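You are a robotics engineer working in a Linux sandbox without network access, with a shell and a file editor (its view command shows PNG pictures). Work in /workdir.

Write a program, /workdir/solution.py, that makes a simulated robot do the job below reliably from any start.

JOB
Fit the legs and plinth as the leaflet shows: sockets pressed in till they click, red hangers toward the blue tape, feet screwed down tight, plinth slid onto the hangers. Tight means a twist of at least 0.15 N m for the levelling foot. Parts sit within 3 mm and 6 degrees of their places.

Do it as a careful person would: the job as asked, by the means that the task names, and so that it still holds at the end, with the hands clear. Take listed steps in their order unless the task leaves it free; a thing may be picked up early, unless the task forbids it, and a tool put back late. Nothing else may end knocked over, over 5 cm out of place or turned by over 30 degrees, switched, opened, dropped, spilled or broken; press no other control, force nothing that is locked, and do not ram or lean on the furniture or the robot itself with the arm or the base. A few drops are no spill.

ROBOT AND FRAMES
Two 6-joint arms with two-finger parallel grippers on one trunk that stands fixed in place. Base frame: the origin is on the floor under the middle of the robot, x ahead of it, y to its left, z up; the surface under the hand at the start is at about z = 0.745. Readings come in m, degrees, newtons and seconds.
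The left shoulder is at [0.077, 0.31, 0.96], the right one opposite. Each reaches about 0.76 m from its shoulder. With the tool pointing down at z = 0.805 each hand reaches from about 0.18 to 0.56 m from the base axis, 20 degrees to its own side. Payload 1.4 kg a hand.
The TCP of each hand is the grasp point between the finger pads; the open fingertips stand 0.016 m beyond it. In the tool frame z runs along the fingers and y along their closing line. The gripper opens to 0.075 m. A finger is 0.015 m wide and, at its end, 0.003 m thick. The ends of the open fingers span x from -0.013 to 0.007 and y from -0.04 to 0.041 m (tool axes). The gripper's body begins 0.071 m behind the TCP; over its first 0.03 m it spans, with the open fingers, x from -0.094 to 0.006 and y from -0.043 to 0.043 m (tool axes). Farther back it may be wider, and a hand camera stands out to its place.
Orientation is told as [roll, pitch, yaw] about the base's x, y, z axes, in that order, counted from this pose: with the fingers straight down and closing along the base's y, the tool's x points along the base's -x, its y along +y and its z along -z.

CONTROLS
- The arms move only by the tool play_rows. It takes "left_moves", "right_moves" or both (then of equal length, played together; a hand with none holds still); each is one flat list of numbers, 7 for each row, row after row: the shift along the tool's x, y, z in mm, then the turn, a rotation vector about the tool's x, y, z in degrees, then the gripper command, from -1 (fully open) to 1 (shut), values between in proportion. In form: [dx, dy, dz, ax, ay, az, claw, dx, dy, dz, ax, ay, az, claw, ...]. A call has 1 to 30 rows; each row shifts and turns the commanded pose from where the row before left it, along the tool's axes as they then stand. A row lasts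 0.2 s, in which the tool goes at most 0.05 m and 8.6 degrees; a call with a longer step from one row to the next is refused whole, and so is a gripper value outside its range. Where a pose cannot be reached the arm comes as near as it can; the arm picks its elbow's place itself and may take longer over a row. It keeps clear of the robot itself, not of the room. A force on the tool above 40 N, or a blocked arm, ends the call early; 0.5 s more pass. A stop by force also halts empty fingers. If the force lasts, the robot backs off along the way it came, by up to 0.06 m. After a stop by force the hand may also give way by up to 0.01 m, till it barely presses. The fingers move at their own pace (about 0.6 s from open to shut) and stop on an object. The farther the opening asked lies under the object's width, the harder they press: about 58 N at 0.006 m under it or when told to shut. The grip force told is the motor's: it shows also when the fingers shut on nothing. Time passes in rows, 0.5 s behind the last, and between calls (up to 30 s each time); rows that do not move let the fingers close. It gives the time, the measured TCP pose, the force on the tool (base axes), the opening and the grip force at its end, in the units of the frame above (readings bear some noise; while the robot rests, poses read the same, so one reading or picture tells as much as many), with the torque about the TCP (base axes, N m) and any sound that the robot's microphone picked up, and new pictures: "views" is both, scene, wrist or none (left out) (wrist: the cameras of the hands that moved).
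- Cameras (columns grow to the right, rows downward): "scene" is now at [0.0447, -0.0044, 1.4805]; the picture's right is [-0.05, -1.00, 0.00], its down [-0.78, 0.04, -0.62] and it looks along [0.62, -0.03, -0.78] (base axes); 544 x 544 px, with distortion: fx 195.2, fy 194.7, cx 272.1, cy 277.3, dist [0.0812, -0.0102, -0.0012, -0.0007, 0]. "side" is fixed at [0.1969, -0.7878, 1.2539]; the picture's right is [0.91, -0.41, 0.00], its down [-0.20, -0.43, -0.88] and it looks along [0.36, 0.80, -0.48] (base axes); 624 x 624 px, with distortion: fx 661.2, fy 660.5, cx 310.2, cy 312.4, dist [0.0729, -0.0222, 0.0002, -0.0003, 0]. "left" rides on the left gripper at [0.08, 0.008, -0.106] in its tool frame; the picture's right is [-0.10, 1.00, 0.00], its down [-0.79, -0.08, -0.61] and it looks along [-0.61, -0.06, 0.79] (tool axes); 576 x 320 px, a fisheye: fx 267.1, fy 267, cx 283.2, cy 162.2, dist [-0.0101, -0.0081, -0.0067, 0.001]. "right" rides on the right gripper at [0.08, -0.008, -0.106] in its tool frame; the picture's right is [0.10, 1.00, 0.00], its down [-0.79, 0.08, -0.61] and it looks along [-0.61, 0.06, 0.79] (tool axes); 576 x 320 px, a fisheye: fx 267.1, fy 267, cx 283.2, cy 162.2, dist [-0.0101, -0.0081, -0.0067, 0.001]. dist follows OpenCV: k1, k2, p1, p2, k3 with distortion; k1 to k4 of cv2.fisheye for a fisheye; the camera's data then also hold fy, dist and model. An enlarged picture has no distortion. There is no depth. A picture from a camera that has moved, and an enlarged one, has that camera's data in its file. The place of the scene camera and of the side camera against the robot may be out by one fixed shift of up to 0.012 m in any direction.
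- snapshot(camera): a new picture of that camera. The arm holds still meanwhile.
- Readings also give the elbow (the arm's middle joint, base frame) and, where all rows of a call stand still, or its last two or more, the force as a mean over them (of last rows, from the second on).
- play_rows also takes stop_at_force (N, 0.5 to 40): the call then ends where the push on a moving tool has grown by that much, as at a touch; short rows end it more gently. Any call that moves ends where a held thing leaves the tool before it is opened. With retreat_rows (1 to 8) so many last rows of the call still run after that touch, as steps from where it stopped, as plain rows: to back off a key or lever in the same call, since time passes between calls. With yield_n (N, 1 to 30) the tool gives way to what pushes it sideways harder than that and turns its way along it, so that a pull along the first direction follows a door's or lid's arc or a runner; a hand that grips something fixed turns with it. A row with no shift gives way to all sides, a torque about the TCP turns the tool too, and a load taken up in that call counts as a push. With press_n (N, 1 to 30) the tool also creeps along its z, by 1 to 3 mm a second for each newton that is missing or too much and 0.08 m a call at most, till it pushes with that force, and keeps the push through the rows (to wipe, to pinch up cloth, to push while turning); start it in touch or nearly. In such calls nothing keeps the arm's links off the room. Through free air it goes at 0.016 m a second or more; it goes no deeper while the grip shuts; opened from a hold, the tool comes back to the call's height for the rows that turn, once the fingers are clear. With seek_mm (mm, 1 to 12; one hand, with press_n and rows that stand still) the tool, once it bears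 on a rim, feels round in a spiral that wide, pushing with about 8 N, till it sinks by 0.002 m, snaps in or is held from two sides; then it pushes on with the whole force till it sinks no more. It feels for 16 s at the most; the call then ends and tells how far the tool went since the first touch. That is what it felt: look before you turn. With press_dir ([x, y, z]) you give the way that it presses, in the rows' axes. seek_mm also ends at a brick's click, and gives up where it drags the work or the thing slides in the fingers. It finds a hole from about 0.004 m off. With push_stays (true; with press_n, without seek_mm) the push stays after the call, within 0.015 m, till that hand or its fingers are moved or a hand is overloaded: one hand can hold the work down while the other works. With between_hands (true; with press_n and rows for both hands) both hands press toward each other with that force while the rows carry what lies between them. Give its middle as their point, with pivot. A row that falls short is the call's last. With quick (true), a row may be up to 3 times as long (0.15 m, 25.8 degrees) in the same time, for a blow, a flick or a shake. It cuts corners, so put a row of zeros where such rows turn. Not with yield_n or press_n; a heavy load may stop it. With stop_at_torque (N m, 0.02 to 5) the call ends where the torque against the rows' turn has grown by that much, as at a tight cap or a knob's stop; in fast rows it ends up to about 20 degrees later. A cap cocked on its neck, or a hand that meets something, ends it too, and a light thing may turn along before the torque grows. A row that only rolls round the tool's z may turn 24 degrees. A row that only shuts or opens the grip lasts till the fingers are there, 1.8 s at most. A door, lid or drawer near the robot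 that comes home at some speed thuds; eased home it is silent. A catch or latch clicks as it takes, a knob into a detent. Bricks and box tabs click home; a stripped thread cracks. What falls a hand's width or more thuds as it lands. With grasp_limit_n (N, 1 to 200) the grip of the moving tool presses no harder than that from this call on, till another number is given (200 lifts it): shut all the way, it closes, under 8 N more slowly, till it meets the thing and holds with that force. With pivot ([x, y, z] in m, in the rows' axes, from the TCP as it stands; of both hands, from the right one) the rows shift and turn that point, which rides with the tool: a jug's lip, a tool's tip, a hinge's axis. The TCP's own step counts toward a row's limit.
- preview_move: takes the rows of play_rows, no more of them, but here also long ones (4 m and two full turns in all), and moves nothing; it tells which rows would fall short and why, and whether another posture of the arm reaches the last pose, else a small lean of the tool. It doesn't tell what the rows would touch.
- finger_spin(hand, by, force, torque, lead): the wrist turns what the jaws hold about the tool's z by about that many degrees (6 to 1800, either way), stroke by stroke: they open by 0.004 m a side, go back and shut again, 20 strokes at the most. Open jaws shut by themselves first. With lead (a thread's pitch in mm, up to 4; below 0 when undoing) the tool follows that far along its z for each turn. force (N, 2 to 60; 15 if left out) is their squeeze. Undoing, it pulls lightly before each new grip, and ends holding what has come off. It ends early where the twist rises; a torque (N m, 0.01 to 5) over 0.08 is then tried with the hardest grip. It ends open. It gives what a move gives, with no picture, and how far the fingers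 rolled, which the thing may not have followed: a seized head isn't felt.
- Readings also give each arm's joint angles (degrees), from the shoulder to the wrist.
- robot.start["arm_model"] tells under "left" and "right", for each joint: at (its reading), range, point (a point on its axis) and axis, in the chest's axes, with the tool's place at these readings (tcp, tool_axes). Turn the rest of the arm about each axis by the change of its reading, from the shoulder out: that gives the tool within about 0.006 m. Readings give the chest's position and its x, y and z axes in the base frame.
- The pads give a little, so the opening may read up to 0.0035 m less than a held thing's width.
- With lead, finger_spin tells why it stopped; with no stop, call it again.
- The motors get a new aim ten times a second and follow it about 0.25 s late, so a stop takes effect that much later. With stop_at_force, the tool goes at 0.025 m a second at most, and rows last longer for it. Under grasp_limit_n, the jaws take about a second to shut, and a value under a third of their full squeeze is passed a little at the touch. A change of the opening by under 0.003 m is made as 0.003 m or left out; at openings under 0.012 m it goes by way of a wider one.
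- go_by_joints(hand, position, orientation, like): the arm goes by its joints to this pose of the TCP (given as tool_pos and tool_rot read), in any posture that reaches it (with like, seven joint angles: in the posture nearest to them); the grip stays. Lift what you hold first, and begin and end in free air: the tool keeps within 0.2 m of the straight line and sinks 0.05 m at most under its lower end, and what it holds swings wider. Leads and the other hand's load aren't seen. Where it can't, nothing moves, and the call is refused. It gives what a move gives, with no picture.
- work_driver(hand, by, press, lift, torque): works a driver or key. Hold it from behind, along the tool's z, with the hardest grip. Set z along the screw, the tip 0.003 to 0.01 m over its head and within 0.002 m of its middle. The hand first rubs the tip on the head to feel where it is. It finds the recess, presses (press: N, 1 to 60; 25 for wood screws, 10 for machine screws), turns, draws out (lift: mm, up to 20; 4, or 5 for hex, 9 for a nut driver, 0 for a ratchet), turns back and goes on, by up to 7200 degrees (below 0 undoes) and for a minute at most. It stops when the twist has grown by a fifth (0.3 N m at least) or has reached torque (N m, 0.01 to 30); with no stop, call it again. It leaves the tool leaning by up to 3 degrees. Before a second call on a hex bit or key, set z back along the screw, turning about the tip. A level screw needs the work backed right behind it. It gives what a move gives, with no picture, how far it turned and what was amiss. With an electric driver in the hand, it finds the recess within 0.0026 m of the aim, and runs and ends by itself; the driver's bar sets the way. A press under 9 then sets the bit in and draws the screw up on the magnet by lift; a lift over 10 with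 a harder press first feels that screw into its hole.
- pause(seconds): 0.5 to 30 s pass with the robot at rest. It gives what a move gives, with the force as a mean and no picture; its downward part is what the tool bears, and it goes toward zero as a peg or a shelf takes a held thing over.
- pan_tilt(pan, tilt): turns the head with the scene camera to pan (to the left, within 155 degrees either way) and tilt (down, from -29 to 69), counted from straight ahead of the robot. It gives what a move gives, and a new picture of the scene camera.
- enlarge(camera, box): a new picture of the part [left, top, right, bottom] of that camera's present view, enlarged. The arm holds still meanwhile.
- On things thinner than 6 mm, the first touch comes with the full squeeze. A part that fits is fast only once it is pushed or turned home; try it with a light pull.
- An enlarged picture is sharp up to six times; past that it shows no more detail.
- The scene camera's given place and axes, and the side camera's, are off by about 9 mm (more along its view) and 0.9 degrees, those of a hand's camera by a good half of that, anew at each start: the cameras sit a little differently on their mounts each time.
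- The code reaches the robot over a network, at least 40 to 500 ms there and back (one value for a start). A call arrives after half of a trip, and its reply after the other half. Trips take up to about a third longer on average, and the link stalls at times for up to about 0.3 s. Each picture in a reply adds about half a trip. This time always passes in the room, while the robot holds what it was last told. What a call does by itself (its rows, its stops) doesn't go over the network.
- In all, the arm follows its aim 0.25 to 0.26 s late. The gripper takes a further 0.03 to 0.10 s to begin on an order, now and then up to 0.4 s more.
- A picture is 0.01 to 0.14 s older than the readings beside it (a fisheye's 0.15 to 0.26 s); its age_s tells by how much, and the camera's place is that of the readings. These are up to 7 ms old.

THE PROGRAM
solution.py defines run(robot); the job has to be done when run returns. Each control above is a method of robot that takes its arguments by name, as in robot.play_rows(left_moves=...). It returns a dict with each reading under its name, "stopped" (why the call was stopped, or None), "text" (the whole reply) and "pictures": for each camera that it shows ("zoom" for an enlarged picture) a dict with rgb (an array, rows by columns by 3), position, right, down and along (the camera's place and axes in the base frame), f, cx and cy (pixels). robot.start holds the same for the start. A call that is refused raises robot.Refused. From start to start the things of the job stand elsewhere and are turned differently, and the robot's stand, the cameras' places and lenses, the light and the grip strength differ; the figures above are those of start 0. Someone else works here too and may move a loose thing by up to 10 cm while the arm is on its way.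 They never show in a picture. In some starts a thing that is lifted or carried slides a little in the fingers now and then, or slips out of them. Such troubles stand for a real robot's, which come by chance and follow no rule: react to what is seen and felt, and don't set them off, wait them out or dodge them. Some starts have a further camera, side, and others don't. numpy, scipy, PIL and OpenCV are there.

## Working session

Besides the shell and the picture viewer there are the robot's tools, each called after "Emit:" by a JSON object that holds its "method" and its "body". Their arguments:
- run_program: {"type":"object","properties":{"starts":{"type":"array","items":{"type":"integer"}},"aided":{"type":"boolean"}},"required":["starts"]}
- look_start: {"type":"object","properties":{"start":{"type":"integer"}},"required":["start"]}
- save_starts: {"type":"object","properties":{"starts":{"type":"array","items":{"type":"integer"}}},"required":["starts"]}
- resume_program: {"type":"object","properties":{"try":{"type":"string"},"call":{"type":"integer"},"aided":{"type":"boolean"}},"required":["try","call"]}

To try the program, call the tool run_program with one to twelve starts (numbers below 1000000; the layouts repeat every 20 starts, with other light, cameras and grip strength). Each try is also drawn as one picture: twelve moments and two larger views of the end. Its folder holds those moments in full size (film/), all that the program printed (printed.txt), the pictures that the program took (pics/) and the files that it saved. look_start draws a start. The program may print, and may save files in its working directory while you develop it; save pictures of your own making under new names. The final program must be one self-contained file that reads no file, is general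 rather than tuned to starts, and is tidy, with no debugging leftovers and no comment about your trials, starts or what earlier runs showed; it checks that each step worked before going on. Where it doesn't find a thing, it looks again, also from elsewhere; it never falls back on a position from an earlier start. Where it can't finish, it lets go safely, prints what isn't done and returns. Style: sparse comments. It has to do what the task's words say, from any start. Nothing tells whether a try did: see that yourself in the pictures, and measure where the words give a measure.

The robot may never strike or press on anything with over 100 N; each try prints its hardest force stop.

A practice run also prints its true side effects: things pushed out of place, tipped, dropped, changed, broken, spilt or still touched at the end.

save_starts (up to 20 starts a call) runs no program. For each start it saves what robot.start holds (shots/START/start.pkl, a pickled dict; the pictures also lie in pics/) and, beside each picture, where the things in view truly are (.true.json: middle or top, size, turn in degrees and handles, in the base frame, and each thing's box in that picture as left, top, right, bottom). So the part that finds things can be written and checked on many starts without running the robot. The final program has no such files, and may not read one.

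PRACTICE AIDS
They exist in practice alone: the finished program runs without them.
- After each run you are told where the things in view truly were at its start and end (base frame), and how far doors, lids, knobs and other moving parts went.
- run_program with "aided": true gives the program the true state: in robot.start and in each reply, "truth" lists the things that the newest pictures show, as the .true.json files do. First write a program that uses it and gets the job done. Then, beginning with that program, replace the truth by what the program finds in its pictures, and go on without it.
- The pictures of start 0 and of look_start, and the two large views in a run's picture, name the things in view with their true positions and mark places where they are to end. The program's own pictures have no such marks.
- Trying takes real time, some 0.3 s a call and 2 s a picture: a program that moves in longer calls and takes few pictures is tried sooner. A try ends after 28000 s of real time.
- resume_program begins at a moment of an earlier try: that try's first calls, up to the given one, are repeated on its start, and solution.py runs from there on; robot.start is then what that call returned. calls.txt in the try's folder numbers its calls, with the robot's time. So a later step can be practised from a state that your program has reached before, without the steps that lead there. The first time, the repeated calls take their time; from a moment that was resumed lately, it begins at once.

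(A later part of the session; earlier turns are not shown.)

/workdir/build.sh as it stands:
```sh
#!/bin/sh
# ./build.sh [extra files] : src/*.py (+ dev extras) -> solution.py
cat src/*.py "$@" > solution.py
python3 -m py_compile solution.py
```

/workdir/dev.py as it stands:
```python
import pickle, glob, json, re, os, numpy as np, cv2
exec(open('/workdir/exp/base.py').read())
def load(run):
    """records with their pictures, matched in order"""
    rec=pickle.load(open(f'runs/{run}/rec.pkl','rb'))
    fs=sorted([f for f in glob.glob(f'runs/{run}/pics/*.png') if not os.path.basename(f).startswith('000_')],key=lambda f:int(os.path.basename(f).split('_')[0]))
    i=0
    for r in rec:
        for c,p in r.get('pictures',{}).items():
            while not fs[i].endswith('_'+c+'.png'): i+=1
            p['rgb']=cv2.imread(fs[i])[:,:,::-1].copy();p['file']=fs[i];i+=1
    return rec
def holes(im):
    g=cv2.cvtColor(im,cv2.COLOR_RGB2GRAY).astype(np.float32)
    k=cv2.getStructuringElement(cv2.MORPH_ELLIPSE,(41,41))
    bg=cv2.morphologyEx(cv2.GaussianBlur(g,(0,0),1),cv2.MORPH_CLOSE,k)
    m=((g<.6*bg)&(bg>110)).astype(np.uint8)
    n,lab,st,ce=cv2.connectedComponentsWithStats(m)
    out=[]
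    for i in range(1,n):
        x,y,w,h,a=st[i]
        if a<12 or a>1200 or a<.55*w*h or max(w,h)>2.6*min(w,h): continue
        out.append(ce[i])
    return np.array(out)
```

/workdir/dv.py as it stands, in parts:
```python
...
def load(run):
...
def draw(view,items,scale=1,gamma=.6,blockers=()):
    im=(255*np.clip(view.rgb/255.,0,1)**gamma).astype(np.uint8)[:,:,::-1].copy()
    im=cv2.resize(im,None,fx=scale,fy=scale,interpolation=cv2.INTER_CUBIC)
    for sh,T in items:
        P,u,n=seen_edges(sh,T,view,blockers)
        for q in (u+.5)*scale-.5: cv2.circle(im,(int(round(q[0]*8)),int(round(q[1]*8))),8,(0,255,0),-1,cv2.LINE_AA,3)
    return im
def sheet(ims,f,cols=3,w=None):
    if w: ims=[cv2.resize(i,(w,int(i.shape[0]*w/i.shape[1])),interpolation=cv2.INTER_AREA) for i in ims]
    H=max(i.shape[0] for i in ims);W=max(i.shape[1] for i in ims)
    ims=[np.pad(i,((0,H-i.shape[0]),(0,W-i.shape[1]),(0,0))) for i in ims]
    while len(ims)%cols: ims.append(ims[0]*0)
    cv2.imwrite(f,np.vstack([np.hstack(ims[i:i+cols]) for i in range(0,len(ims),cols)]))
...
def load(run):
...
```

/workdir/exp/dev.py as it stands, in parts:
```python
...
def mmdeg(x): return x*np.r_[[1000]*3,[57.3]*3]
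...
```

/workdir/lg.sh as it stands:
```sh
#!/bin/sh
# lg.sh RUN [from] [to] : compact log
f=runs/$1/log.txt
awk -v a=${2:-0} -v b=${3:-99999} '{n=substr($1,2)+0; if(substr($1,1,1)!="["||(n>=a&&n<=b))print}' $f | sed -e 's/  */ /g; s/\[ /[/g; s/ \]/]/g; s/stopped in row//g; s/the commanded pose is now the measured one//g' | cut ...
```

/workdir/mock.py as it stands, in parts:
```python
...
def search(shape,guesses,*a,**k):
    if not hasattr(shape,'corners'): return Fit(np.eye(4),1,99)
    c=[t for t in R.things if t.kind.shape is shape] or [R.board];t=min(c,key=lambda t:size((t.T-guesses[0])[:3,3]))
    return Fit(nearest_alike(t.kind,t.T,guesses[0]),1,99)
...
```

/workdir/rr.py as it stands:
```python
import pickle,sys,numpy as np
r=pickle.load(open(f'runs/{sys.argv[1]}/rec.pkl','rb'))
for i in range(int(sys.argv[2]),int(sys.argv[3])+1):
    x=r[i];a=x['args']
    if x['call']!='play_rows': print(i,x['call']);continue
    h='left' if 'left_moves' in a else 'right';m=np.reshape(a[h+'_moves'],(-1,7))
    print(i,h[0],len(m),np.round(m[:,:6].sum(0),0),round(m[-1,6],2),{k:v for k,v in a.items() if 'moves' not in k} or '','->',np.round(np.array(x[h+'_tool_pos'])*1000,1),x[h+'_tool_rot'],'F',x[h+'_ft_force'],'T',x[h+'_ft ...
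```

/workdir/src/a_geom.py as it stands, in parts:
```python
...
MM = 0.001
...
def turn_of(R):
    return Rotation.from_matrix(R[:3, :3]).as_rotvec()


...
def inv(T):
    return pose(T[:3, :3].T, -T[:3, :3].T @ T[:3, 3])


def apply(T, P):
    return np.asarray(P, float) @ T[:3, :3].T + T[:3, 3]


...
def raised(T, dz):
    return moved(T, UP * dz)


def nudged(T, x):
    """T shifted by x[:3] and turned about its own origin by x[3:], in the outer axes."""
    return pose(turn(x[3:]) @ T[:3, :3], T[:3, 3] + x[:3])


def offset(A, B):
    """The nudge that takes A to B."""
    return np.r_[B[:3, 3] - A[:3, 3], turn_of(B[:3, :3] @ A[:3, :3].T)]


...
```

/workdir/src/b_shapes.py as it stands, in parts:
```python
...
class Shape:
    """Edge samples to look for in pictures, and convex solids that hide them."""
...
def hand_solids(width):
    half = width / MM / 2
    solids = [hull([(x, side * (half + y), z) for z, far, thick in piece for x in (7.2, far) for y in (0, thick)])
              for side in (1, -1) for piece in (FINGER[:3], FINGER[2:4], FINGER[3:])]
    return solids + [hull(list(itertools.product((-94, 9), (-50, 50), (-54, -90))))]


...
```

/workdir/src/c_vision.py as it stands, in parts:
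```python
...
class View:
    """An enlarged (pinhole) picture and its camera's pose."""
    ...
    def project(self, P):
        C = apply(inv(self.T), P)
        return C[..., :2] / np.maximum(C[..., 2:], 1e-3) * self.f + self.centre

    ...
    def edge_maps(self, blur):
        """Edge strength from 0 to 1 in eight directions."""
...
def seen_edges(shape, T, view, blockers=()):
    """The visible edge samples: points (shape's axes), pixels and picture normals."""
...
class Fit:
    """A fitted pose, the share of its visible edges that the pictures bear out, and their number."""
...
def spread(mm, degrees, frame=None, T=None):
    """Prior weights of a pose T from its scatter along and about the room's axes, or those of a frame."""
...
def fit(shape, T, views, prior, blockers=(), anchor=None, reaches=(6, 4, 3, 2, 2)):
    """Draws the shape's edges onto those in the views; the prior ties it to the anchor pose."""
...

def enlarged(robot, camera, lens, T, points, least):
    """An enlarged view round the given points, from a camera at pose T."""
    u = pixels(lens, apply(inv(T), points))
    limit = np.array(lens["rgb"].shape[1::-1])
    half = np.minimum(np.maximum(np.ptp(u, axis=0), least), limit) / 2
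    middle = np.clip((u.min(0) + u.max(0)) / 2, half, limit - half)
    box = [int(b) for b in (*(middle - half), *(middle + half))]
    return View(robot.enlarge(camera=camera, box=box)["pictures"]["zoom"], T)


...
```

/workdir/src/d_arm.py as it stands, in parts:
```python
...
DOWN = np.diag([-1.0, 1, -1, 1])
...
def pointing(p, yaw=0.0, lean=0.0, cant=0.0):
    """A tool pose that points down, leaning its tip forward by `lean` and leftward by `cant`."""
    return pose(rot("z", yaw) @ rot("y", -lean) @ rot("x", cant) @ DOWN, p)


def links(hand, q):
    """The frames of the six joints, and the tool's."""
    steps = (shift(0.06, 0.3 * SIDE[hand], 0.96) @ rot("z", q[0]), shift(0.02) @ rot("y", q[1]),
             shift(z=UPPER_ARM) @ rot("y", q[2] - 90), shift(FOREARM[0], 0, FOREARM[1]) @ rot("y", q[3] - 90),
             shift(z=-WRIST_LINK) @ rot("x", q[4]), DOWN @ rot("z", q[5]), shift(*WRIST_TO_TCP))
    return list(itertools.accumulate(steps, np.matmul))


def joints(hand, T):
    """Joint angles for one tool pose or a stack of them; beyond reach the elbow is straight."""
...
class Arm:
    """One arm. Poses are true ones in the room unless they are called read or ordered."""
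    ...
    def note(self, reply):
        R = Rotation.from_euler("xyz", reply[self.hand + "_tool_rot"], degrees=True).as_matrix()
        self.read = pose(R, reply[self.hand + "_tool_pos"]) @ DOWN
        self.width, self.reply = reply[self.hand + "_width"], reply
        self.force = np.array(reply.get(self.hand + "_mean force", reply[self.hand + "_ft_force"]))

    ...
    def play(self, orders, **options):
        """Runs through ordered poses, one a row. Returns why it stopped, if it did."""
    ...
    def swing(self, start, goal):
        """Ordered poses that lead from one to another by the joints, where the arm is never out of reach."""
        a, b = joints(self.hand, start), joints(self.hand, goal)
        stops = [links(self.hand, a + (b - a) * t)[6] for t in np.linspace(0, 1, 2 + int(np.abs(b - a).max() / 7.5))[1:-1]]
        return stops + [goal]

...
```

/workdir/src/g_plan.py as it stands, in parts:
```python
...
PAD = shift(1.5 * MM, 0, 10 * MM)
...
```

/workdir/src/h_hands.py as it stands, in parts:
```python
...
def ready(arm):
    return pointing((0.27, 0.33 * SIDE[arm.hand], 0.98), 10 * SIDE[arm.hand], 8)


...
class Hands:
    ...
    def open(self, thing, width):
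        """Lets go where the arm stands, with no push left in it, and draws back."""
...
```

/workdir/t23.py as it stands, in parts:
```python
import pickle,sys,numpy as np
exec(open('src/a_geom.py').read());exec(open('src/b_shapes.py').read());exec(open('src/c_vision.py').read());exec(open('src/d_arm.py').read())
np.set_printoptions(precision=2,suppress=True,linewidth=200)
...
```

```bash
cd /workdir; python3 - <<'E'
s=open('src/c_vision.py').read()
s=s.replace('''def enlarged(robot''','''def hunt(shape, T, view, prior, blockers=(), keep=5):
    """The best fit within the prior round T: rough poses are bred on ever finer edge maps, and the best few refined."""
    P, u, normal = seen_edges(shape, T, view, blockers)
    if len(P) < 12:
        return Fit(T)
    pick, dice = slice(None, None, 1 + len(P) // 130), np.random.default_rng(0)
    arms, u, normal = P[pick] @ T[:3, :3].T, u[pick], normal[pick]
    way = np.round(np.arctan2(normal[:, 1], normal[:, 0]) / math.pi * 8).astype(int) % 8

    def seen(X):
        return view.project(T[:3, 3] + X[:, None, :3] + arms @ Rotation.from_rotvec(X[:, 3:]).inv().as_matrix())

    def drawn(weights, n):
        return dice.standard_normal((n, 6)) @ np.linalg.cholesky(np.linalg.inv(weights)).T

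    J = ((seen(np.eye(6) * 1e-5) - u) * normal).sum(2) / 1e-5
    motion = J @ J.T / len(u)
    scatter = math.sqrt(np.trace(motion @ np.linalg.inv(prior)))
    X = drawn(prior, 2000)
    for blur in [b for b in (9.0, 5.0, 3.0, 1.5) if b < max(4, scatter / 2)]:
        for _ in range(3):
            x, y = np.moveaxis(np.clip(np.round(seen(X)), 0, view.limit).astype(int), 2, 0)
            score = view.edge_maps(blur)[way, y, x].mean(1) * (1 - 0.006 * ((X @ prior) * X).sum(1))
            ranked, best = X[np.argsort(-score)[:400]], []
            while len(ranked) and len(best) < 30:
                best.append(ranked[0])
                ranked = ranked[(((ranked - best[-1]) @ motion) * (ranked - best[-1])).sum(1) > (0.6 * blur)**2]
            best = np.array(best)
            X = np.r_[best, best[dice.integers(len(best), size=900)] + drawn(4 * prior + motion * 6 / blur**2, 900)]
    fits = [fit(shape, nudged(T, x), [view], prior, blockers, T, (4, 3, 2, 2)) for x in best[:keep]]
    return max(fits + [fit(shape, T, [view], prior, blockers)], key=lambda f: f.merit)


def enlarged(robot''')
open('src/c_vision.py','w').write(s)
E
cat > t24.py <<'E'
from dv import *
np.set_printoptions(precision=1,suppress=True)
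def log(*a): pass
def cases(runs,name):
    for run in runs:
        for c in pickle.load(open(f'runs/{run}/cases.pkl','rb')):
            if c['name'].startswith(name):
                sh=Shape(0);sh.__dict__.update(c['shape']);c['sh']=sh
                yield c
def viewof(c): return View(dict(c['pic'],rgb=cv2.imread(c['pic']['file'])[:,:,::-1]),c['camT'])
def md(x): return x*np.r_[[1e3]*3,[57.3]*3]
if __name__=='__main__':
    rng=np.random.default_rng(1);t0=time.time();n=0
    for c in cases(sys.argv[1:],'calibrate'):
        v=viewof(c);bl=[(hand_solids(0.075),c['tool'],1*MM)]
        f=hunt(c['sh'],c['T'],v,spread(10,3.5,c['tool'],c['T']),bl);out=[]
        for k in range(3):
            E=nudged(c['tool'],rng.standard_normal(6)*np.r_[[8e-3]*3,[0.05]*3])@inv(c['tool']);T=E@f.T
            g=hunt(c['sh'],T,v,spread(10,3.5,c['tool'],T),bl);out.append(round(g.support,2));n+=1
        print(c['run'],c['n'],'old',round(c['found'][1],2),'new',round(f.support,2),md(offset(c['T'],f.T)),out)
    print((time.time()-t0)/n*.75)
E
python3 t24.py 014_start3 014_start15 014_start19 2>&1 | tail -30; ls runs/014_start6/cases.pkl; tail -3 /tmp/r2.txt
```

```text
014_start3 3 old 1.0 new 1.0 [-2.5  9.6 -4.  -2.2  1.8  4.1] [1.0, 1.0, 1.0]
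014_start3 4 old 1.0 new 1.0 [ 0.3  1.5 -0.  -0.1  0.2  0.2] [1.0, 1.0, 1.0]
014_start3 5 old 0.99 new 0.99 [-0.3 -2.6 -0.1 -0.3 -0.2  0.1] [0.99, 0.99, 0.99]
014_start3 6 old 1.0 new 1.0 [-0.8  0.8 -0.2  0.1  0.3 -0. ] [1.0, 1.0, 1.0]
014_start3 8 old 0.45 new 0.94 [-3.3 28.3  7.3  3.8 -1.4  0.9] [0.94, 0.94, 0.95]
014_start3 9 old 0.64 new 0.92 [ 2.9 25.8  9.7  3.6 -2.1  1.2] [0.92, 0.92, 0.92]
014_start3 10 old 0.63 new 0.9 [-2.  25.5 12.7  3.4 -2.3  1.5] [0.9, 0.9, 0.9]
014_start3 11 old 0.81 new 0.86 [-0.7 25.8  9.8  3.7 -2.1  1. ] [0.85, 0.85, 0.85]
014_start15 3 old 0.62 new 1.0 [ 5.1 11.9 -2.1  2.8  0.8 -1.2] [1.0, 1.0, 1.0]
014_start15 4 old 0.98 new 0.98 [ 4.8 11.5 -3.2  1.5  1.  -0.8] [0.98, 0.98, 0.98]
014_start15 5 old 0.99 new 0.99 [ 0.7 -2.8  0.1  0.  -0.3  0.4] [0.99, 0.99, 0.99]
014_start15 6 old 0.99 new 0.99 [-0.4  1.8  0.7  0.3  0.1 -0.3] [0.99, 0.99, 0.99]
014_start15 8 old 0.5 new 1.0 [  2.2 -15.2  -9.   -2.7   3.6  -0.1] [1.0, 1.0, 1.0]
014_start15 9 old 1.0 new 1.0 [  2.7 -11.7  -8.2  -1.4   3.2   0.4] [0.99, 0.99, 1.0]
014_start15 10 old 1.0 new 1.0 [-0.5  1.8 -0.4 -0.2  0.1 -0.2] [1.0, 1.0, 1.0]
014_start15 11 old 1.0 new 1.0 [-0.6 -2.3 -0.  -0.4  0.2  0.1] [1.0, 1.0, 1.0]
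014_start19 3 old 0.45 new 0.99 [  1.4 -13.8  11.3  -1.   -4.2  -0.9] [0.99, 0.99, 0.99]
014_start19 4 old 0.98 new 0.97 [ 4.  -8.8  8.6 -0.6 -4.1 -0.5] [0.98, 0.98, 0.98]
014_start19 5 old 0.97 new 0.98 [-0.4 -3.   1.2 -0.2 -0.5  0.4] [0.98, 0.98, 0.98]
014_start19 6 old 0.99 new 0.99 [-0.6  0.7  0.2  0.   0.1  0. ] [0.99, 0.99, 0.99]
014_start19 8 old 1.0 new 1.0 [-6.5  3.8 -2.6  1.9  1.4 -2.1] [1.0, 1.0, 1.0]
014_start19 9 old 1.0 new 1.0 [ 3.  -0.7  0.9  0.2 -0.4 -0. ] [1.0, 1.0, 1.0]
014_start19 10 old 0.91 new 0.91 [-0.8  2.1  0.5  0.2 -0.2  0.1] [0.91, 0.91, 0.91]
014_start19 11 old 0.99 new 0.99 [-0.5 -1.1 -0.3 -0.3  0.   0. ] [0.99, 0.99, 0.99]
0.19839927554130554
[764 1188]   still socket 0.94 271
[764 1188] END real 80.98 cpu 79.99
ls: cannot access 'runs/014_start6/cases.pkl': No such file or directory
```

```bash
cd /workdir; cat > t25.py <<'E'
from t24 import *
ims=[]
for c in cases(sys.argv[1:],'in hand'):
    v=viewof(c);tool=c['tool'];F=c['found'][0]
    f=hunt(c['sh'],c['T'],v,spread([3.5,1.2,3.5],[1.2,5,1.2],tool@PAD,c['T']),c['blockers'])
    d=md(offset(inv(tool)@F,inv(tool)@f.T))
    if np.abs(d[:3]).max()>0.7 or f.support<0.85: print(c['run'][4:],c['n'],'old',round(c['found'][1],2),'new',round(f.support,2),f.count,d)
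    if c['n'] in (16,18,52,54): ims.append(draw(v,[(c['sh'],f.T)],1.5,blockers=c['blockers'])[150:,100:700])
sheet(ims[:4],'/tmp/a.png',2)
E
python3 t25.py 014_start19 | head -40
```

```text
start19 14 old 0.81 new 0.92 193 [-2.8  0.4  2.1 -0.7 -7.4  0. ]
start19 16 old 0.89 new 0.95 191 [-3.2  0.1  2.5 -0.7 -7.1 -0.2]
start19 18 old 0.85 new 0.95 191 [-3.1  0.5  2.3 -0.9 -7.4 -1.1]
start19 20 old 0.91 new 0.96 191 [-3.   0.2  2.3 -0.2 -7.3 -0.5]
start19 22 old 0.89 new 0.91 192 [-3.3  0.2  2.6 -1.5 -7.3 -0.5]
start19 24 old 0.85 new 0.95 192 [-3.1  0.3  2.3 -0.3 -7.5  0.1]
start19 26 old 0.88 new 0.94 192 [-3.2  0.2  2.5 -1.2 -7.2 -0.5]
start19 28 old 0.88 new 0.97 191 [-3.1  0.4  2.7  0.  -7.2 -0.5]
start19 30 old 0.86 new 0.94 191 [-3.2  0.2  2.6 -0.3 -7.  -0.1]
start19 32 old 0.89 new 0.96 192 [-3.   0.2  2.3 -0.5 -7.1 -0.1]
start19 34 old 0.87 new 0.94 193 [-3.1  0.2  2.4 -1.3 -7.1 -0.5]
start19 36 old 0.92 new 0.99 188 [-2.9  0.8  2.1 -1.  -6.9 -0.6]
start19 57 old 0.9 new 0.93 194 [ 1.  -0.2 -1.1  0.7  0.8 -0. ]
start19 75 old 0.88 new 0.89 195 [-1.   0.4  1.3  0.5 -1.1 -0. ]
start19 84 old 0.93 new 0.94 191 [ 0.7  0.6 -0.8 -0.9  0.2  0.2]
start19 95 old 0.96 new 0.96 190 [-0.9 -0.1  0.9 -0.2 -1.3 -0.2]
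start19 122 old 0.95 new 0.98 189 [-1.2 -0.1  1.2  0.1 -1.4 -0.4]
start19 133 old 0.94 new 0.95 192 [ 0.7  0.5 -0.7 -1.3 -0.7 -0.9]
start19 138 old 0.89 new 0.92 193 [ 0.3  0.7 -0.4 -1.1  0.1 -0.5]
start19 142 old 0.89 new 0.93 190 [ 1.1 -0.1 -1.1  0.   1.4  0. ]
start19 151 old 0.95 new 0.95 191 [ 0.8  0.1 -0.8  0.   1.2  0.3]
```

View /tmp/a.png

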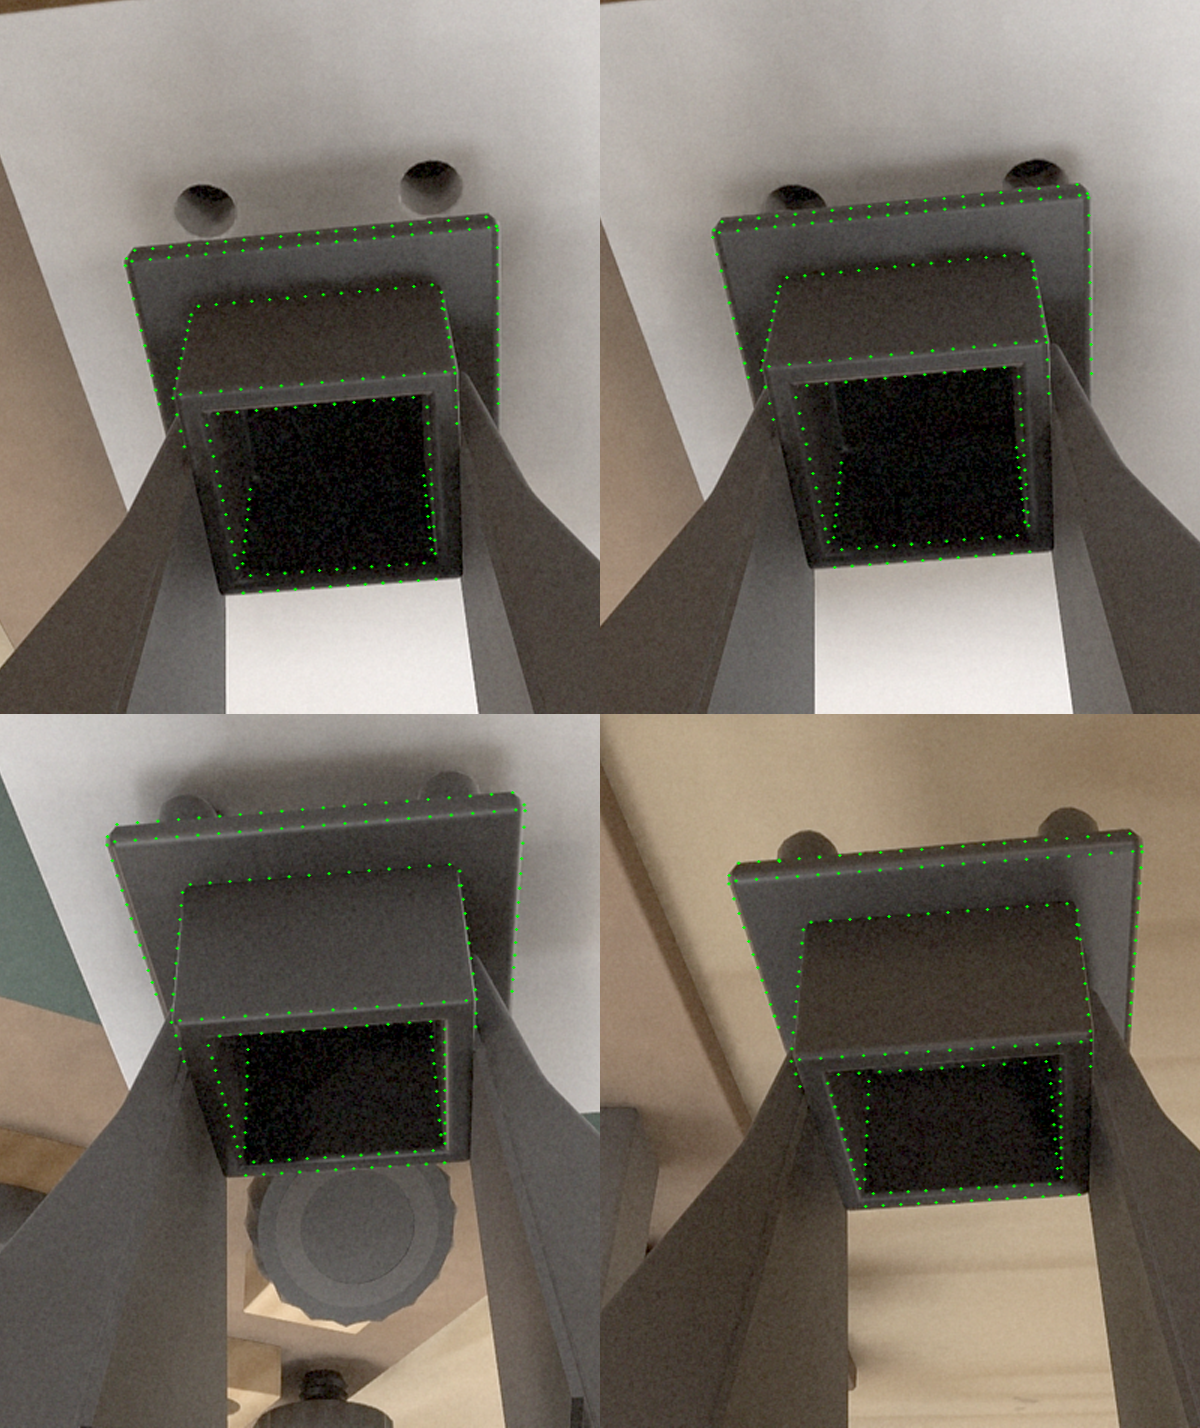

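```bash
cd /workdir; cat > exp/e10.py <<'E'

def _exp(robot):
    import re
    arm=Arm(robot,'left');other=Arm(robot,'right')
    other.play(other.swing(other.ordered, pointing((0.1,-0.53,0.98),-80)))
    arm.play(arm.swing(arm.ordered,ready(arm)))
    def gbj(T):
        r=arm.reply;c=robot.clock
        try:
            x=robot.go_by_joints(hand='left',position=[float(v) for v in T[:3,3]],orientation=[float(v) for v in Rotation.from_matrix((T@DOWN)[:3,:3]).as_euler('xyz',degrees=True)],like=r['left_joint angles'])
            arm.note(x);arm.ordered=T;log('gbj',robot.clock-c,mmdeg(offset(T,arm.read)),[l for l in x['text'].split('\n') if not re.match('left_|right_|chest|head|clock',l)])
        except robot.Refused as e: log('refused',e)
    gbj(arm.read);gbj(arm.read);gbj(raised(arm.read,-0.02));gbj(ready(arm))
    arm.play([raised(arm.ordered,0.03)]);log(mmdeg(offset(arm.ordered,arm.read)))
    res=[]
    for z in (0.79,0.87):
      for y in (-0.1,0,0.1,0.2):
        for yaw,lean,cant in ((0,0,0),(0,15,0),(0,30,0),(0,-15,0),(-90,0,0),(-90,25,0),(-45,0,0),(-45,25,0),(60,0,0),(-140,0,0),(-140,-20,0)):
            if z>0.8 and lean: continue
            Ts=[pointing((0.36,y,0.95),yaw,lean,cant)]+[pointing((x,y,z),yaw,lean,cant) for x in np.arange(0.36,0.08,-0.01)]
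            rows=[];o=arm.ordered
            for T in Ts[:30]:
                st,o=inv(o)@T,T;rows+=[*st[:3,3]/MM,*np.degrees(turn_of(st)),-1]
            try: t=robot.preview_move(left_moves=[float(v) for v in rows])['text']
            except robot.Refused as e: t='REF '+str(e)
            res.append((z,y,yaw,lean,cant,t))
    pickle.dump(res,open('prev.pkl','wb'));log(res[0][-1]);log(res[12][-1])
_run=_exp
E
./build.sh exp/dev.py exp/e10.py
```

```text
(no output)
```

Emit:
{"method": "run_program", "body": {"starts": [15]}}

```text
start 15: the program ran to its end; ended at 24 s after 71 calls; force stops 0; side effects: none; picture: runs/015_start15/film.png
truly, at the start (base frame, m): upturned unit floor middle [0.348, 0.073, 0.765], turned 180.0 degrees; square leg post middle [0.546, 0.268, 0.793], turned -172.0 degrees; square leg post middle [0.37, 0.291, 0.793], turned -106.0 degrees; square leg post middle [0.26, 0.425, 0.793], turned -20.0 degrees; square leg post middle [0.492, 0.223, 0.795], turned -59.0 degrees; plinth hanger middle [0.324, -0.079, 0.762], turned 92.0 degrees; plinth hanger middle [0.254, -0.181, 0.762], turned -24.0 degrees; short plinth middle [0.401, -0.278, 0.798], turned 180.0 degrees; knock in leg socket middle [0.568, 0.458, 0.768], turned 25.0 degrees; knock in leg socket middle [0.372, 0.371, 0.772], turned 89.0 degrees; knock in leg socket middle [0.383, 0.468, 0.772], turned -64.0 degrees; knock in leg socket middle [0.247, 0.24, 0.768], turned -152.0 degrees; levelling foot middle [0.535, -0.102, 0.769], turned 25.0 degrees; levelling foot middle [0.553, -0.216, 0.768], turned -94.0 degrees; levelling foot middle [0.422, -0.097, 0.769], turned -90.0 degrees; levelling foot middle [0.39, -0.191, 0.769], turned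 -79.0 degrees
truly, at the end (base frame, m): upturned unit floor middle [0.348, 0.073, 0.765], turned 180.0 degrees; square leg post middle [0.546, 0.268, 0.793], turned -172.0 degrees; square leg post middle [0.37, 0.291, 0.793], turned -106.0 degrees; square leg post middle [0.26, 0.425, 0.793], turned -20.0 degrees; square leg post middle [0.492, 0.223, 0.795], turned -59.0 degrees; plinth hanger middle [0.324, -0.079, 0.762], turned 92.0 degrees; plinth hanger middle [0.254, -0.181, 0.762], turned -24.0 degrees; short plinth middle [0.401, -0.278, 0.798], turned 180.0 degrees; knock in leg socket middle [0.568, 0.458, 0.768], turned 25.0 degrees; knock in leg socket middle [0.372, 0.371, 0.772], turned 89.0 degrees; knock in leg socket middle [0.383, 0.468, 0.772], turned -64.0 degrees; knock in leg socket middle [0.247, 0.24, 0.768], turned -152.0 degrees; levelling foot middle [0.535, -0.102, 0.769], turned 25.0 degrees; levelling foot middle [0.553, -0.216, 0.768], turned -94.0 degrees; levelling foot middle [0.422, -0.097, 0.769], turned -90.0 degrees; levelling foot middle [0.39, -0.191, 0.769], turned -79.0 degrees
```

```bash
cd /workdir; cut -c1-700 runs/015_start15/log.txt; cat > t26.py <<'E'
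from dv import *
import re
np.set_printoptions(precision=3)
res=pickle.load(open('runs/015_start15/prev.pkl','rb'))
for z,y,yaw,lean,cant,t in res:
    m=re.search(r"row (\d+)[^;]*body",t)
    if not m: continue
    x=0.36-0.01*(int(m.group(1))-2);T=pointing((x,y,z),yaw,lean,cant);F=links('left',joints('left',T))
    print(z,y,yaw,lean,round(x,2),'wristaxis',F[3][:3,3],'j5',F[4][:3,3],'handback',apply(T,[-.09,0,-.07])[:2],'cam',apply(T,[.088,0,-.118])[:2])
E
python3 t26.py | head -60
```

```text
[3 6] gbj 1.0 [-0.4  -0.3   0.5   0.02 -0.1   0.1 ] []
[4 7] gbj 0.9 [0. 0. 0. 0. 0. 0.] []
[5 8] gbj 1.0 [ 0.4   0.7   1.4   0.02 -0.1  -0.  ] []
[6 9] gbj 1.0 [-0.2  -0.6  -1.5   0.26  0.25  0.04] []
[7 10] [-0.9   0.4  -0.7   0.29  0.05  0.14]
[71 10] left hand would fall short: row 1, 2, 22, 23, 24, 25, 26, 27, 28, 29 (row 1: joint 4 at its end (1 is at the shoulder); short by 0.078 m and 2.0 degrees; no clear posture reaches the last pose from here)
[71 10] left hand would fall short: row 20, 21, 22, 23, 24, 25, 26, 27, 28, 29 (row 20: the arm would meet the robot's body; short by 0.01 m and 0.0 degrees; no clear posture reaches the last pose from here)
[71 10] END real 33.41 cpu 0.68
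0.79 -0.1 0 30 0.31 wristaxis [ 0.256 -0.083  1.028] j5 [ 0.265 -0.1    0.956] handback [ 0.353 -0.1  ] cam [ 0.175 -0.1  ]
0.79 -0.1 -90 25 0.22 wristaxis [ 0.208 -0.043  1.027] j5 [ 0.22  -0.07   0.959] handback [ 0.22  -0.152] cam [0.22 0.03]
0.79 -0.1 -45 25 0.26 wristaxis [ 0.226 -0.052  1.027] j5 [ 0.239 -0.079  0.959] handback [ 0.297 -0.137] cam [ 0.168 -0.008]
0.79 0 0 0 0.16 wristaxis [0.204 0.    1.03 ] j5 [0.204 0.    0.956] handback [0.25 0.  ] cam [0.072 0.   ]
0.79 0 0 15 0.18 wristaxis [0.177 0.007 1.036] j5 [0.179 0.    0.962] handback [0.249 0.   ] cam [0.064 0.   ]
0.79 0 0 30 0.31 wristaxis [0.252 0.019 1.026] j5 [ 0.265 -0.     0.956] handback [0.353 0.   ] cam [0.175 0.   ]
0.79 0 -90 0 0.22 wristaxis [ 0.22  -0.044  1.03 ] j5 [ 0.22  -0.044  0.956] handback [ 0.22 -0.09] cam [0.22  0.088]
0.79 0 -90 25 0.22 wristaxis [0.206 0.054 1.028] j5 [0.22  0.03  0.959] handback [ 0.22  -0.052] cam [0.22 0.13]
0.79 0 -45 25 0.26 wristaxis [0.222 0.047 1.027] j5 [0.239 0.021 0.959] handback [ 0.297 -0.037] cam [0.168 0.092]
0.79 0 60 0 0.21 wristaxis [0.232 0.038 1.03 ] j5 [0.232 0.038 0.956] handback [0.255 0.078] cam [ 0.166 -0.076]
0.79 0 -140 0 0.27 wristaxis [ 0.236 -0.028  1.03 ] j5 [ 0.236 -0.028  0.956] handback [ 0.201 -0.058] cam [0.337 0.057]
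0.79 0 -140 -20 0.28 wristaxis [ 0.208 -0.071  1.005] j5 [ 0.205 -0.063  0.931] handback [ 0.197 -0.07 ] cam [0.312 0.027]
0.79 0.1 0 0 0.16 wristaxis [0.204 0.1   1.03 ] j5 [0.204 0.1   0.956] handback [0.25 0.1 ] cam [0.072 0.1  ]
0.79 0.1 0 15 0.18 wristaxis [0.174 0.109 1.035] j5 [0.179 0.1   0.962] handback [0.249 0.1  ] cam [0.064 0.1  ]
0.79 0.1 0 30 0.31 wristaxis [0.245 0.12  1.024] j5 [0.265 0.1   0.956] handback [0.353 0.1  ] cam [0.175 0.1  ]
0.79 0.1 -90 0 0.22 wristaxis [0.22  0.056 1.03 ] j5 [0.22  0.056 0.956] handback [0.22 0.01] cam [0.22  0.188]
0.79 0.1 -90 25 0.22 wristaxis [0.204 0.148 1.029] j5 [0.22  0.13  0.959] handback [0.22  0.048] cam [0.22 0.23]
0.79 0.1 -45 0 0.21 wristaxis [0.241 0.069 1.03 ] j5 [0.241 0.069 0.956] handback [0.274 0.036] cam [0.148 0.162]
0.79 0.1 -45 25 0.26 wristaxis [0.216 0.144 1.026] j5 [0.239 0.121 0.959] handback [0.297 0.063] cam [0.168 0.192]
0.79 0.1 60 0 0.21 wristaxis [0.232 0.138 1.03 ] j5 [0.232 0.138 0.956] handback [0.255 0.178] cam [0.166 0.024]
0.79 0.1 -140 0 0.27 wristaxis [0.236 0.072 1.03 ] j5 [0.236 0.072 0.956] handback [0.201 0.042] cam [0.337 0.157]
0.79 0.1 -140 -20 0.28 wristaxis [0.207 0.032 1.005] j5 [0.205 0.037 0.931] handback [0.197 0.03 ] cam [0.312 0.127]
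0.79 0.2 0 0 0.16 wristaxis [0.204 0.2   1.03 ] j5 [0.204 0.2   0.956] handback [0.25 0.2 ] cam [0.072 0.2  ]
0.79 0.2 0 15 0.21 wristaxis [0.196 0.209 1.034] j5 [0.209 0.2   0.962] handback [0.279 0.2  ] cam [0.094 0.2  ]
0.79 0.2 0 30 0.31 wristaxis [0.234 0.215 1.022] j5 [0.265 0.2   0.956] handback [0.353 0.2  ] cam [0.175 0.2  ]
0.79 0.2 0 -15 0.16 wristaxis [0.26  0.192 1.011] j5 [0.246 0.2   0.939] handback [0.265 0.2  ] cam [0.106 0.2  ]
0.79 0.2 -90 0 0.22 wristaxis [0.22  0.156 1.03 ] j5 [0.22  0.156 0.956] handback [0.22 0.11] cam [0.22  0.288]
0.79 0.2 -90 25 0.22 wristaxis [0.208 0.236 1.032] j5 [0.22  0.23  0.959] handback [0.22  0.148] cam [0.22 0.33]
0.79 0.2 -45 0 0.21 wristaxis [0.241 0.169 1.03 ] j5 [0.241 0.169 0.956] handback [0.274 0.136] cam [0.148 0.262]
0.79 0.2 -45 25 0.26 wristaxis [0.212 0.233 1.027] j5 [0.239 0.221 0.959] handback [0.297 0.163] cam [0.168 0.292]
0.79 0.2 60 0 0.21 wristaxis [0.232 0.238 1.03 ] j5 [0.232 0.238 0.956] handback [0.255 0.278] cam [0.166 0.124]
0.79 0.2 -140 0 0.27 wristaxis [0.236 0.172 1.03 ] j5 [0.236 0.172 0.956] handback [0.201 0.142] cam [0.337 0.257]
0.79 0.2 -140 -20 0.28 wristaxis [0.204 0.137 1.005] j5 [0.205 0.137 0.931] handback [0.197 0.13 ] cam [0.312 0.227]
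0.87 0 0 0 0.16 wristaxis [ 0.204 -0.     1.11 ] j5 [ 0.204 -0.     1.036] handback [0.25 0.  ] cam [0.072 0.   ]
0.87 0 -90 0 0.2 wristaxis [ 0.2   -0.044  1.11 ] j5 [ 0.2   -0.044  1.036] handback [ 0.2  -0.09] cam [0.2   0.088]
0.87 0 60 0 0.19 wristaxis [0.212 0.038 1.11 ] j5 [0.212 0.038 1.036] handback [0.235 0.078] cam [ 0.146 -0.076]
0.87 0 -140 0 0.19 wristaxis [ 0.156 -0.028  1.11 ] j5 [ 0.156 -0.028  1.036] handback [ 0.121 -0.058] cam [0.257 0.057]
0.87 0.1 0 0 0.16 wristaxis [0.204 0.1   1.11 ] j5 [0.204 0.1   1.036] handback [0.25 0.1 ] cam [0.072 0.1  ]
0.87 0.1 -90 0 0.2 wristaxis [0.2   0.056 1.11 ] j5 [0.2   0.056 1.036] handback [0.2  0.01] cam [0.2   0.188]
0.87 0.1 -45 0 0.19 wristaxis [0.221 0.069 1.11 ] j5 [0.221 0.069 1.036] handback [0.254 0.036] cam [0.128 0.162]
0.87 0.1 60 0 0.2 wristaxis [0.222 0.138 1.11 ] j5 [0.222 0.138 1.036] handback [0.245 0.178] cam [0.156 0.024]
0.87 0.1 -140 0 0.19 wristaxis [0.156 0.072 1.11 ] j5 [0.156 0.072 1.036] handback [0.121 0.042] cam [0.257 0.157]
0.87 0.2 0 0 0.16 wristaxis [0.204 0.2   1.11 ] j5 [0.204 0.2   1.036] handback [0.25 0.2 ] cam [0.072 0.2  ]
0.87 0.2 -90 0 0.2 wristaxis [0.2   0.156 1.11 ] j5 [0.2   0.156 1.036] handback [0.2  0.11] cam [0.2   0.288]
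0.87 0.2 -45 0 0.19 wristaxis [0.221 0.169 1.11 ] j5 [0.221 0.169 1.036] handback [0.254 0.136] cam [0.128 0.262]
0.87 0.2 60 0 0.2 wristaxis [0.222 0.238 1.11 ] j5 [0.222 0.238 1.036] handback [0.245 0.278] cam [0.156 0.124]
0.87 0.2 -140 0 0.19 wristaxis [0.156 0.172 1.11 ] j5 [0.156 0.172 1.036] handback [0.121 0.142] cam [0.257 0.257]
```

```bash
cd /workdir
cat > t27.py <<'E'
from t24 import *
import collections
st=collections.defaultdict(list)
for name,prior in (('floor',spread([3,3,3],[.6,.6,.8])),('locate',spread(6,5)),('fitted',spread([1.2,1.2,2.5],2))):
  for c in cases(sys.argv[1:],name):
    if c['run'].endswith('start2') and c['n']>140 or c['run'].endswith('start0') and 115<c['n']<178: continue
    v=viewof(c);F=c['found'][0];T=c['T'] if name!='fitted' else F
    f=hunt(c['sh'],T,v,prior,c['blockers']);d=md(offset(F,f.T))
    st[c['name']].append((c['found'][1],f.support))
    if f.support<c['found'][1]-.03 or np.abs(d[:3]).max()>2.5: print(c['run'][4:],c['n'],c['name'],'old',round(c['found'][1],2),'new',round(f.support,2),f.count,d)
for k,v in st.items(): print(k,len(v),np.round(np.mean(v,0)*100),np.round(np.percentile(v,10,axis=0)*100))
E
python3 t27.py 014_start0 014_start2
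```

```text
start0 27 floor old 0.71 new 0.63 91 [ 2.5  2.  -6.8 -0.5 -0.4 -0.1]
start0 61 floor old 0.84 new 0.87 98 [-2.   2.   6.2  0.   0.7 -0.2]
start0 63 floor old 0.78 new 0.7 559 [ 0.2  0.3  0.4  0.1  0.6 -0.4]
start0 100 floor old 0.71 new 0.71 375 [-0.9 -1.6 -5.6 -0.2  1.2  0.1]
start0 202 locate foot old 0.98 new 0.95 131 [ 0.3 -0.1 -0.2 -0.1 -0.4  9.6]
start0 204 locate foot old 0.91 new 0.62 134 [-4.3  7.9 -3.7 28.3 17.  -8.6]
start0 19 fitted socket old 0.97 new 0.94 236 [-0.7 -0.  -0.1 -0.1  1.1 -0.2]
start0 62 fitted socket old 0.76 new 0.93 219 [-2.2  1.4  3.8 -2.2 -0.2  0.3]
start0 64 fitted socket old 0.82 new 0.97 216 [-0.8 -2.  -3.2 -0.4  0.8  0.5]
start0 70 fitted socket old 0.84 new 0.96 130 [-0.3 -0.1 -2.7  0.9 -0.1 -0. ]
start0 96 fitted socket old 0.94 new 0.93 150 [ 0.1 -1.  -2.7  0.5 -0.9  0.3]
start0 217 fitted post old 0.64 new 0.9 49 [ 0.3  0.4  7.6  1.1  1.6 -1.7]
start0 223 fitted post old 0.59 new 0.77 64 [-0.1  0.5  7.4  0.7  1.  -0.4]
floor 101 [91. 91.] [80. 79.]
locate socket 13 [96. 96.] [93. 92.]
locate post 10 [98. 97.] [96. 96.]
locate hanger 6 [98. 99.] [94. 97.]
locate foot 5 [95. 89.] [92. 75.]
fitted socket 30 [95. 97.] [88. 95.]
fitted post 30 [91. 94.] [82. 91.]
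fitted hanger 2 [99. 99.] [99. 99.]
```

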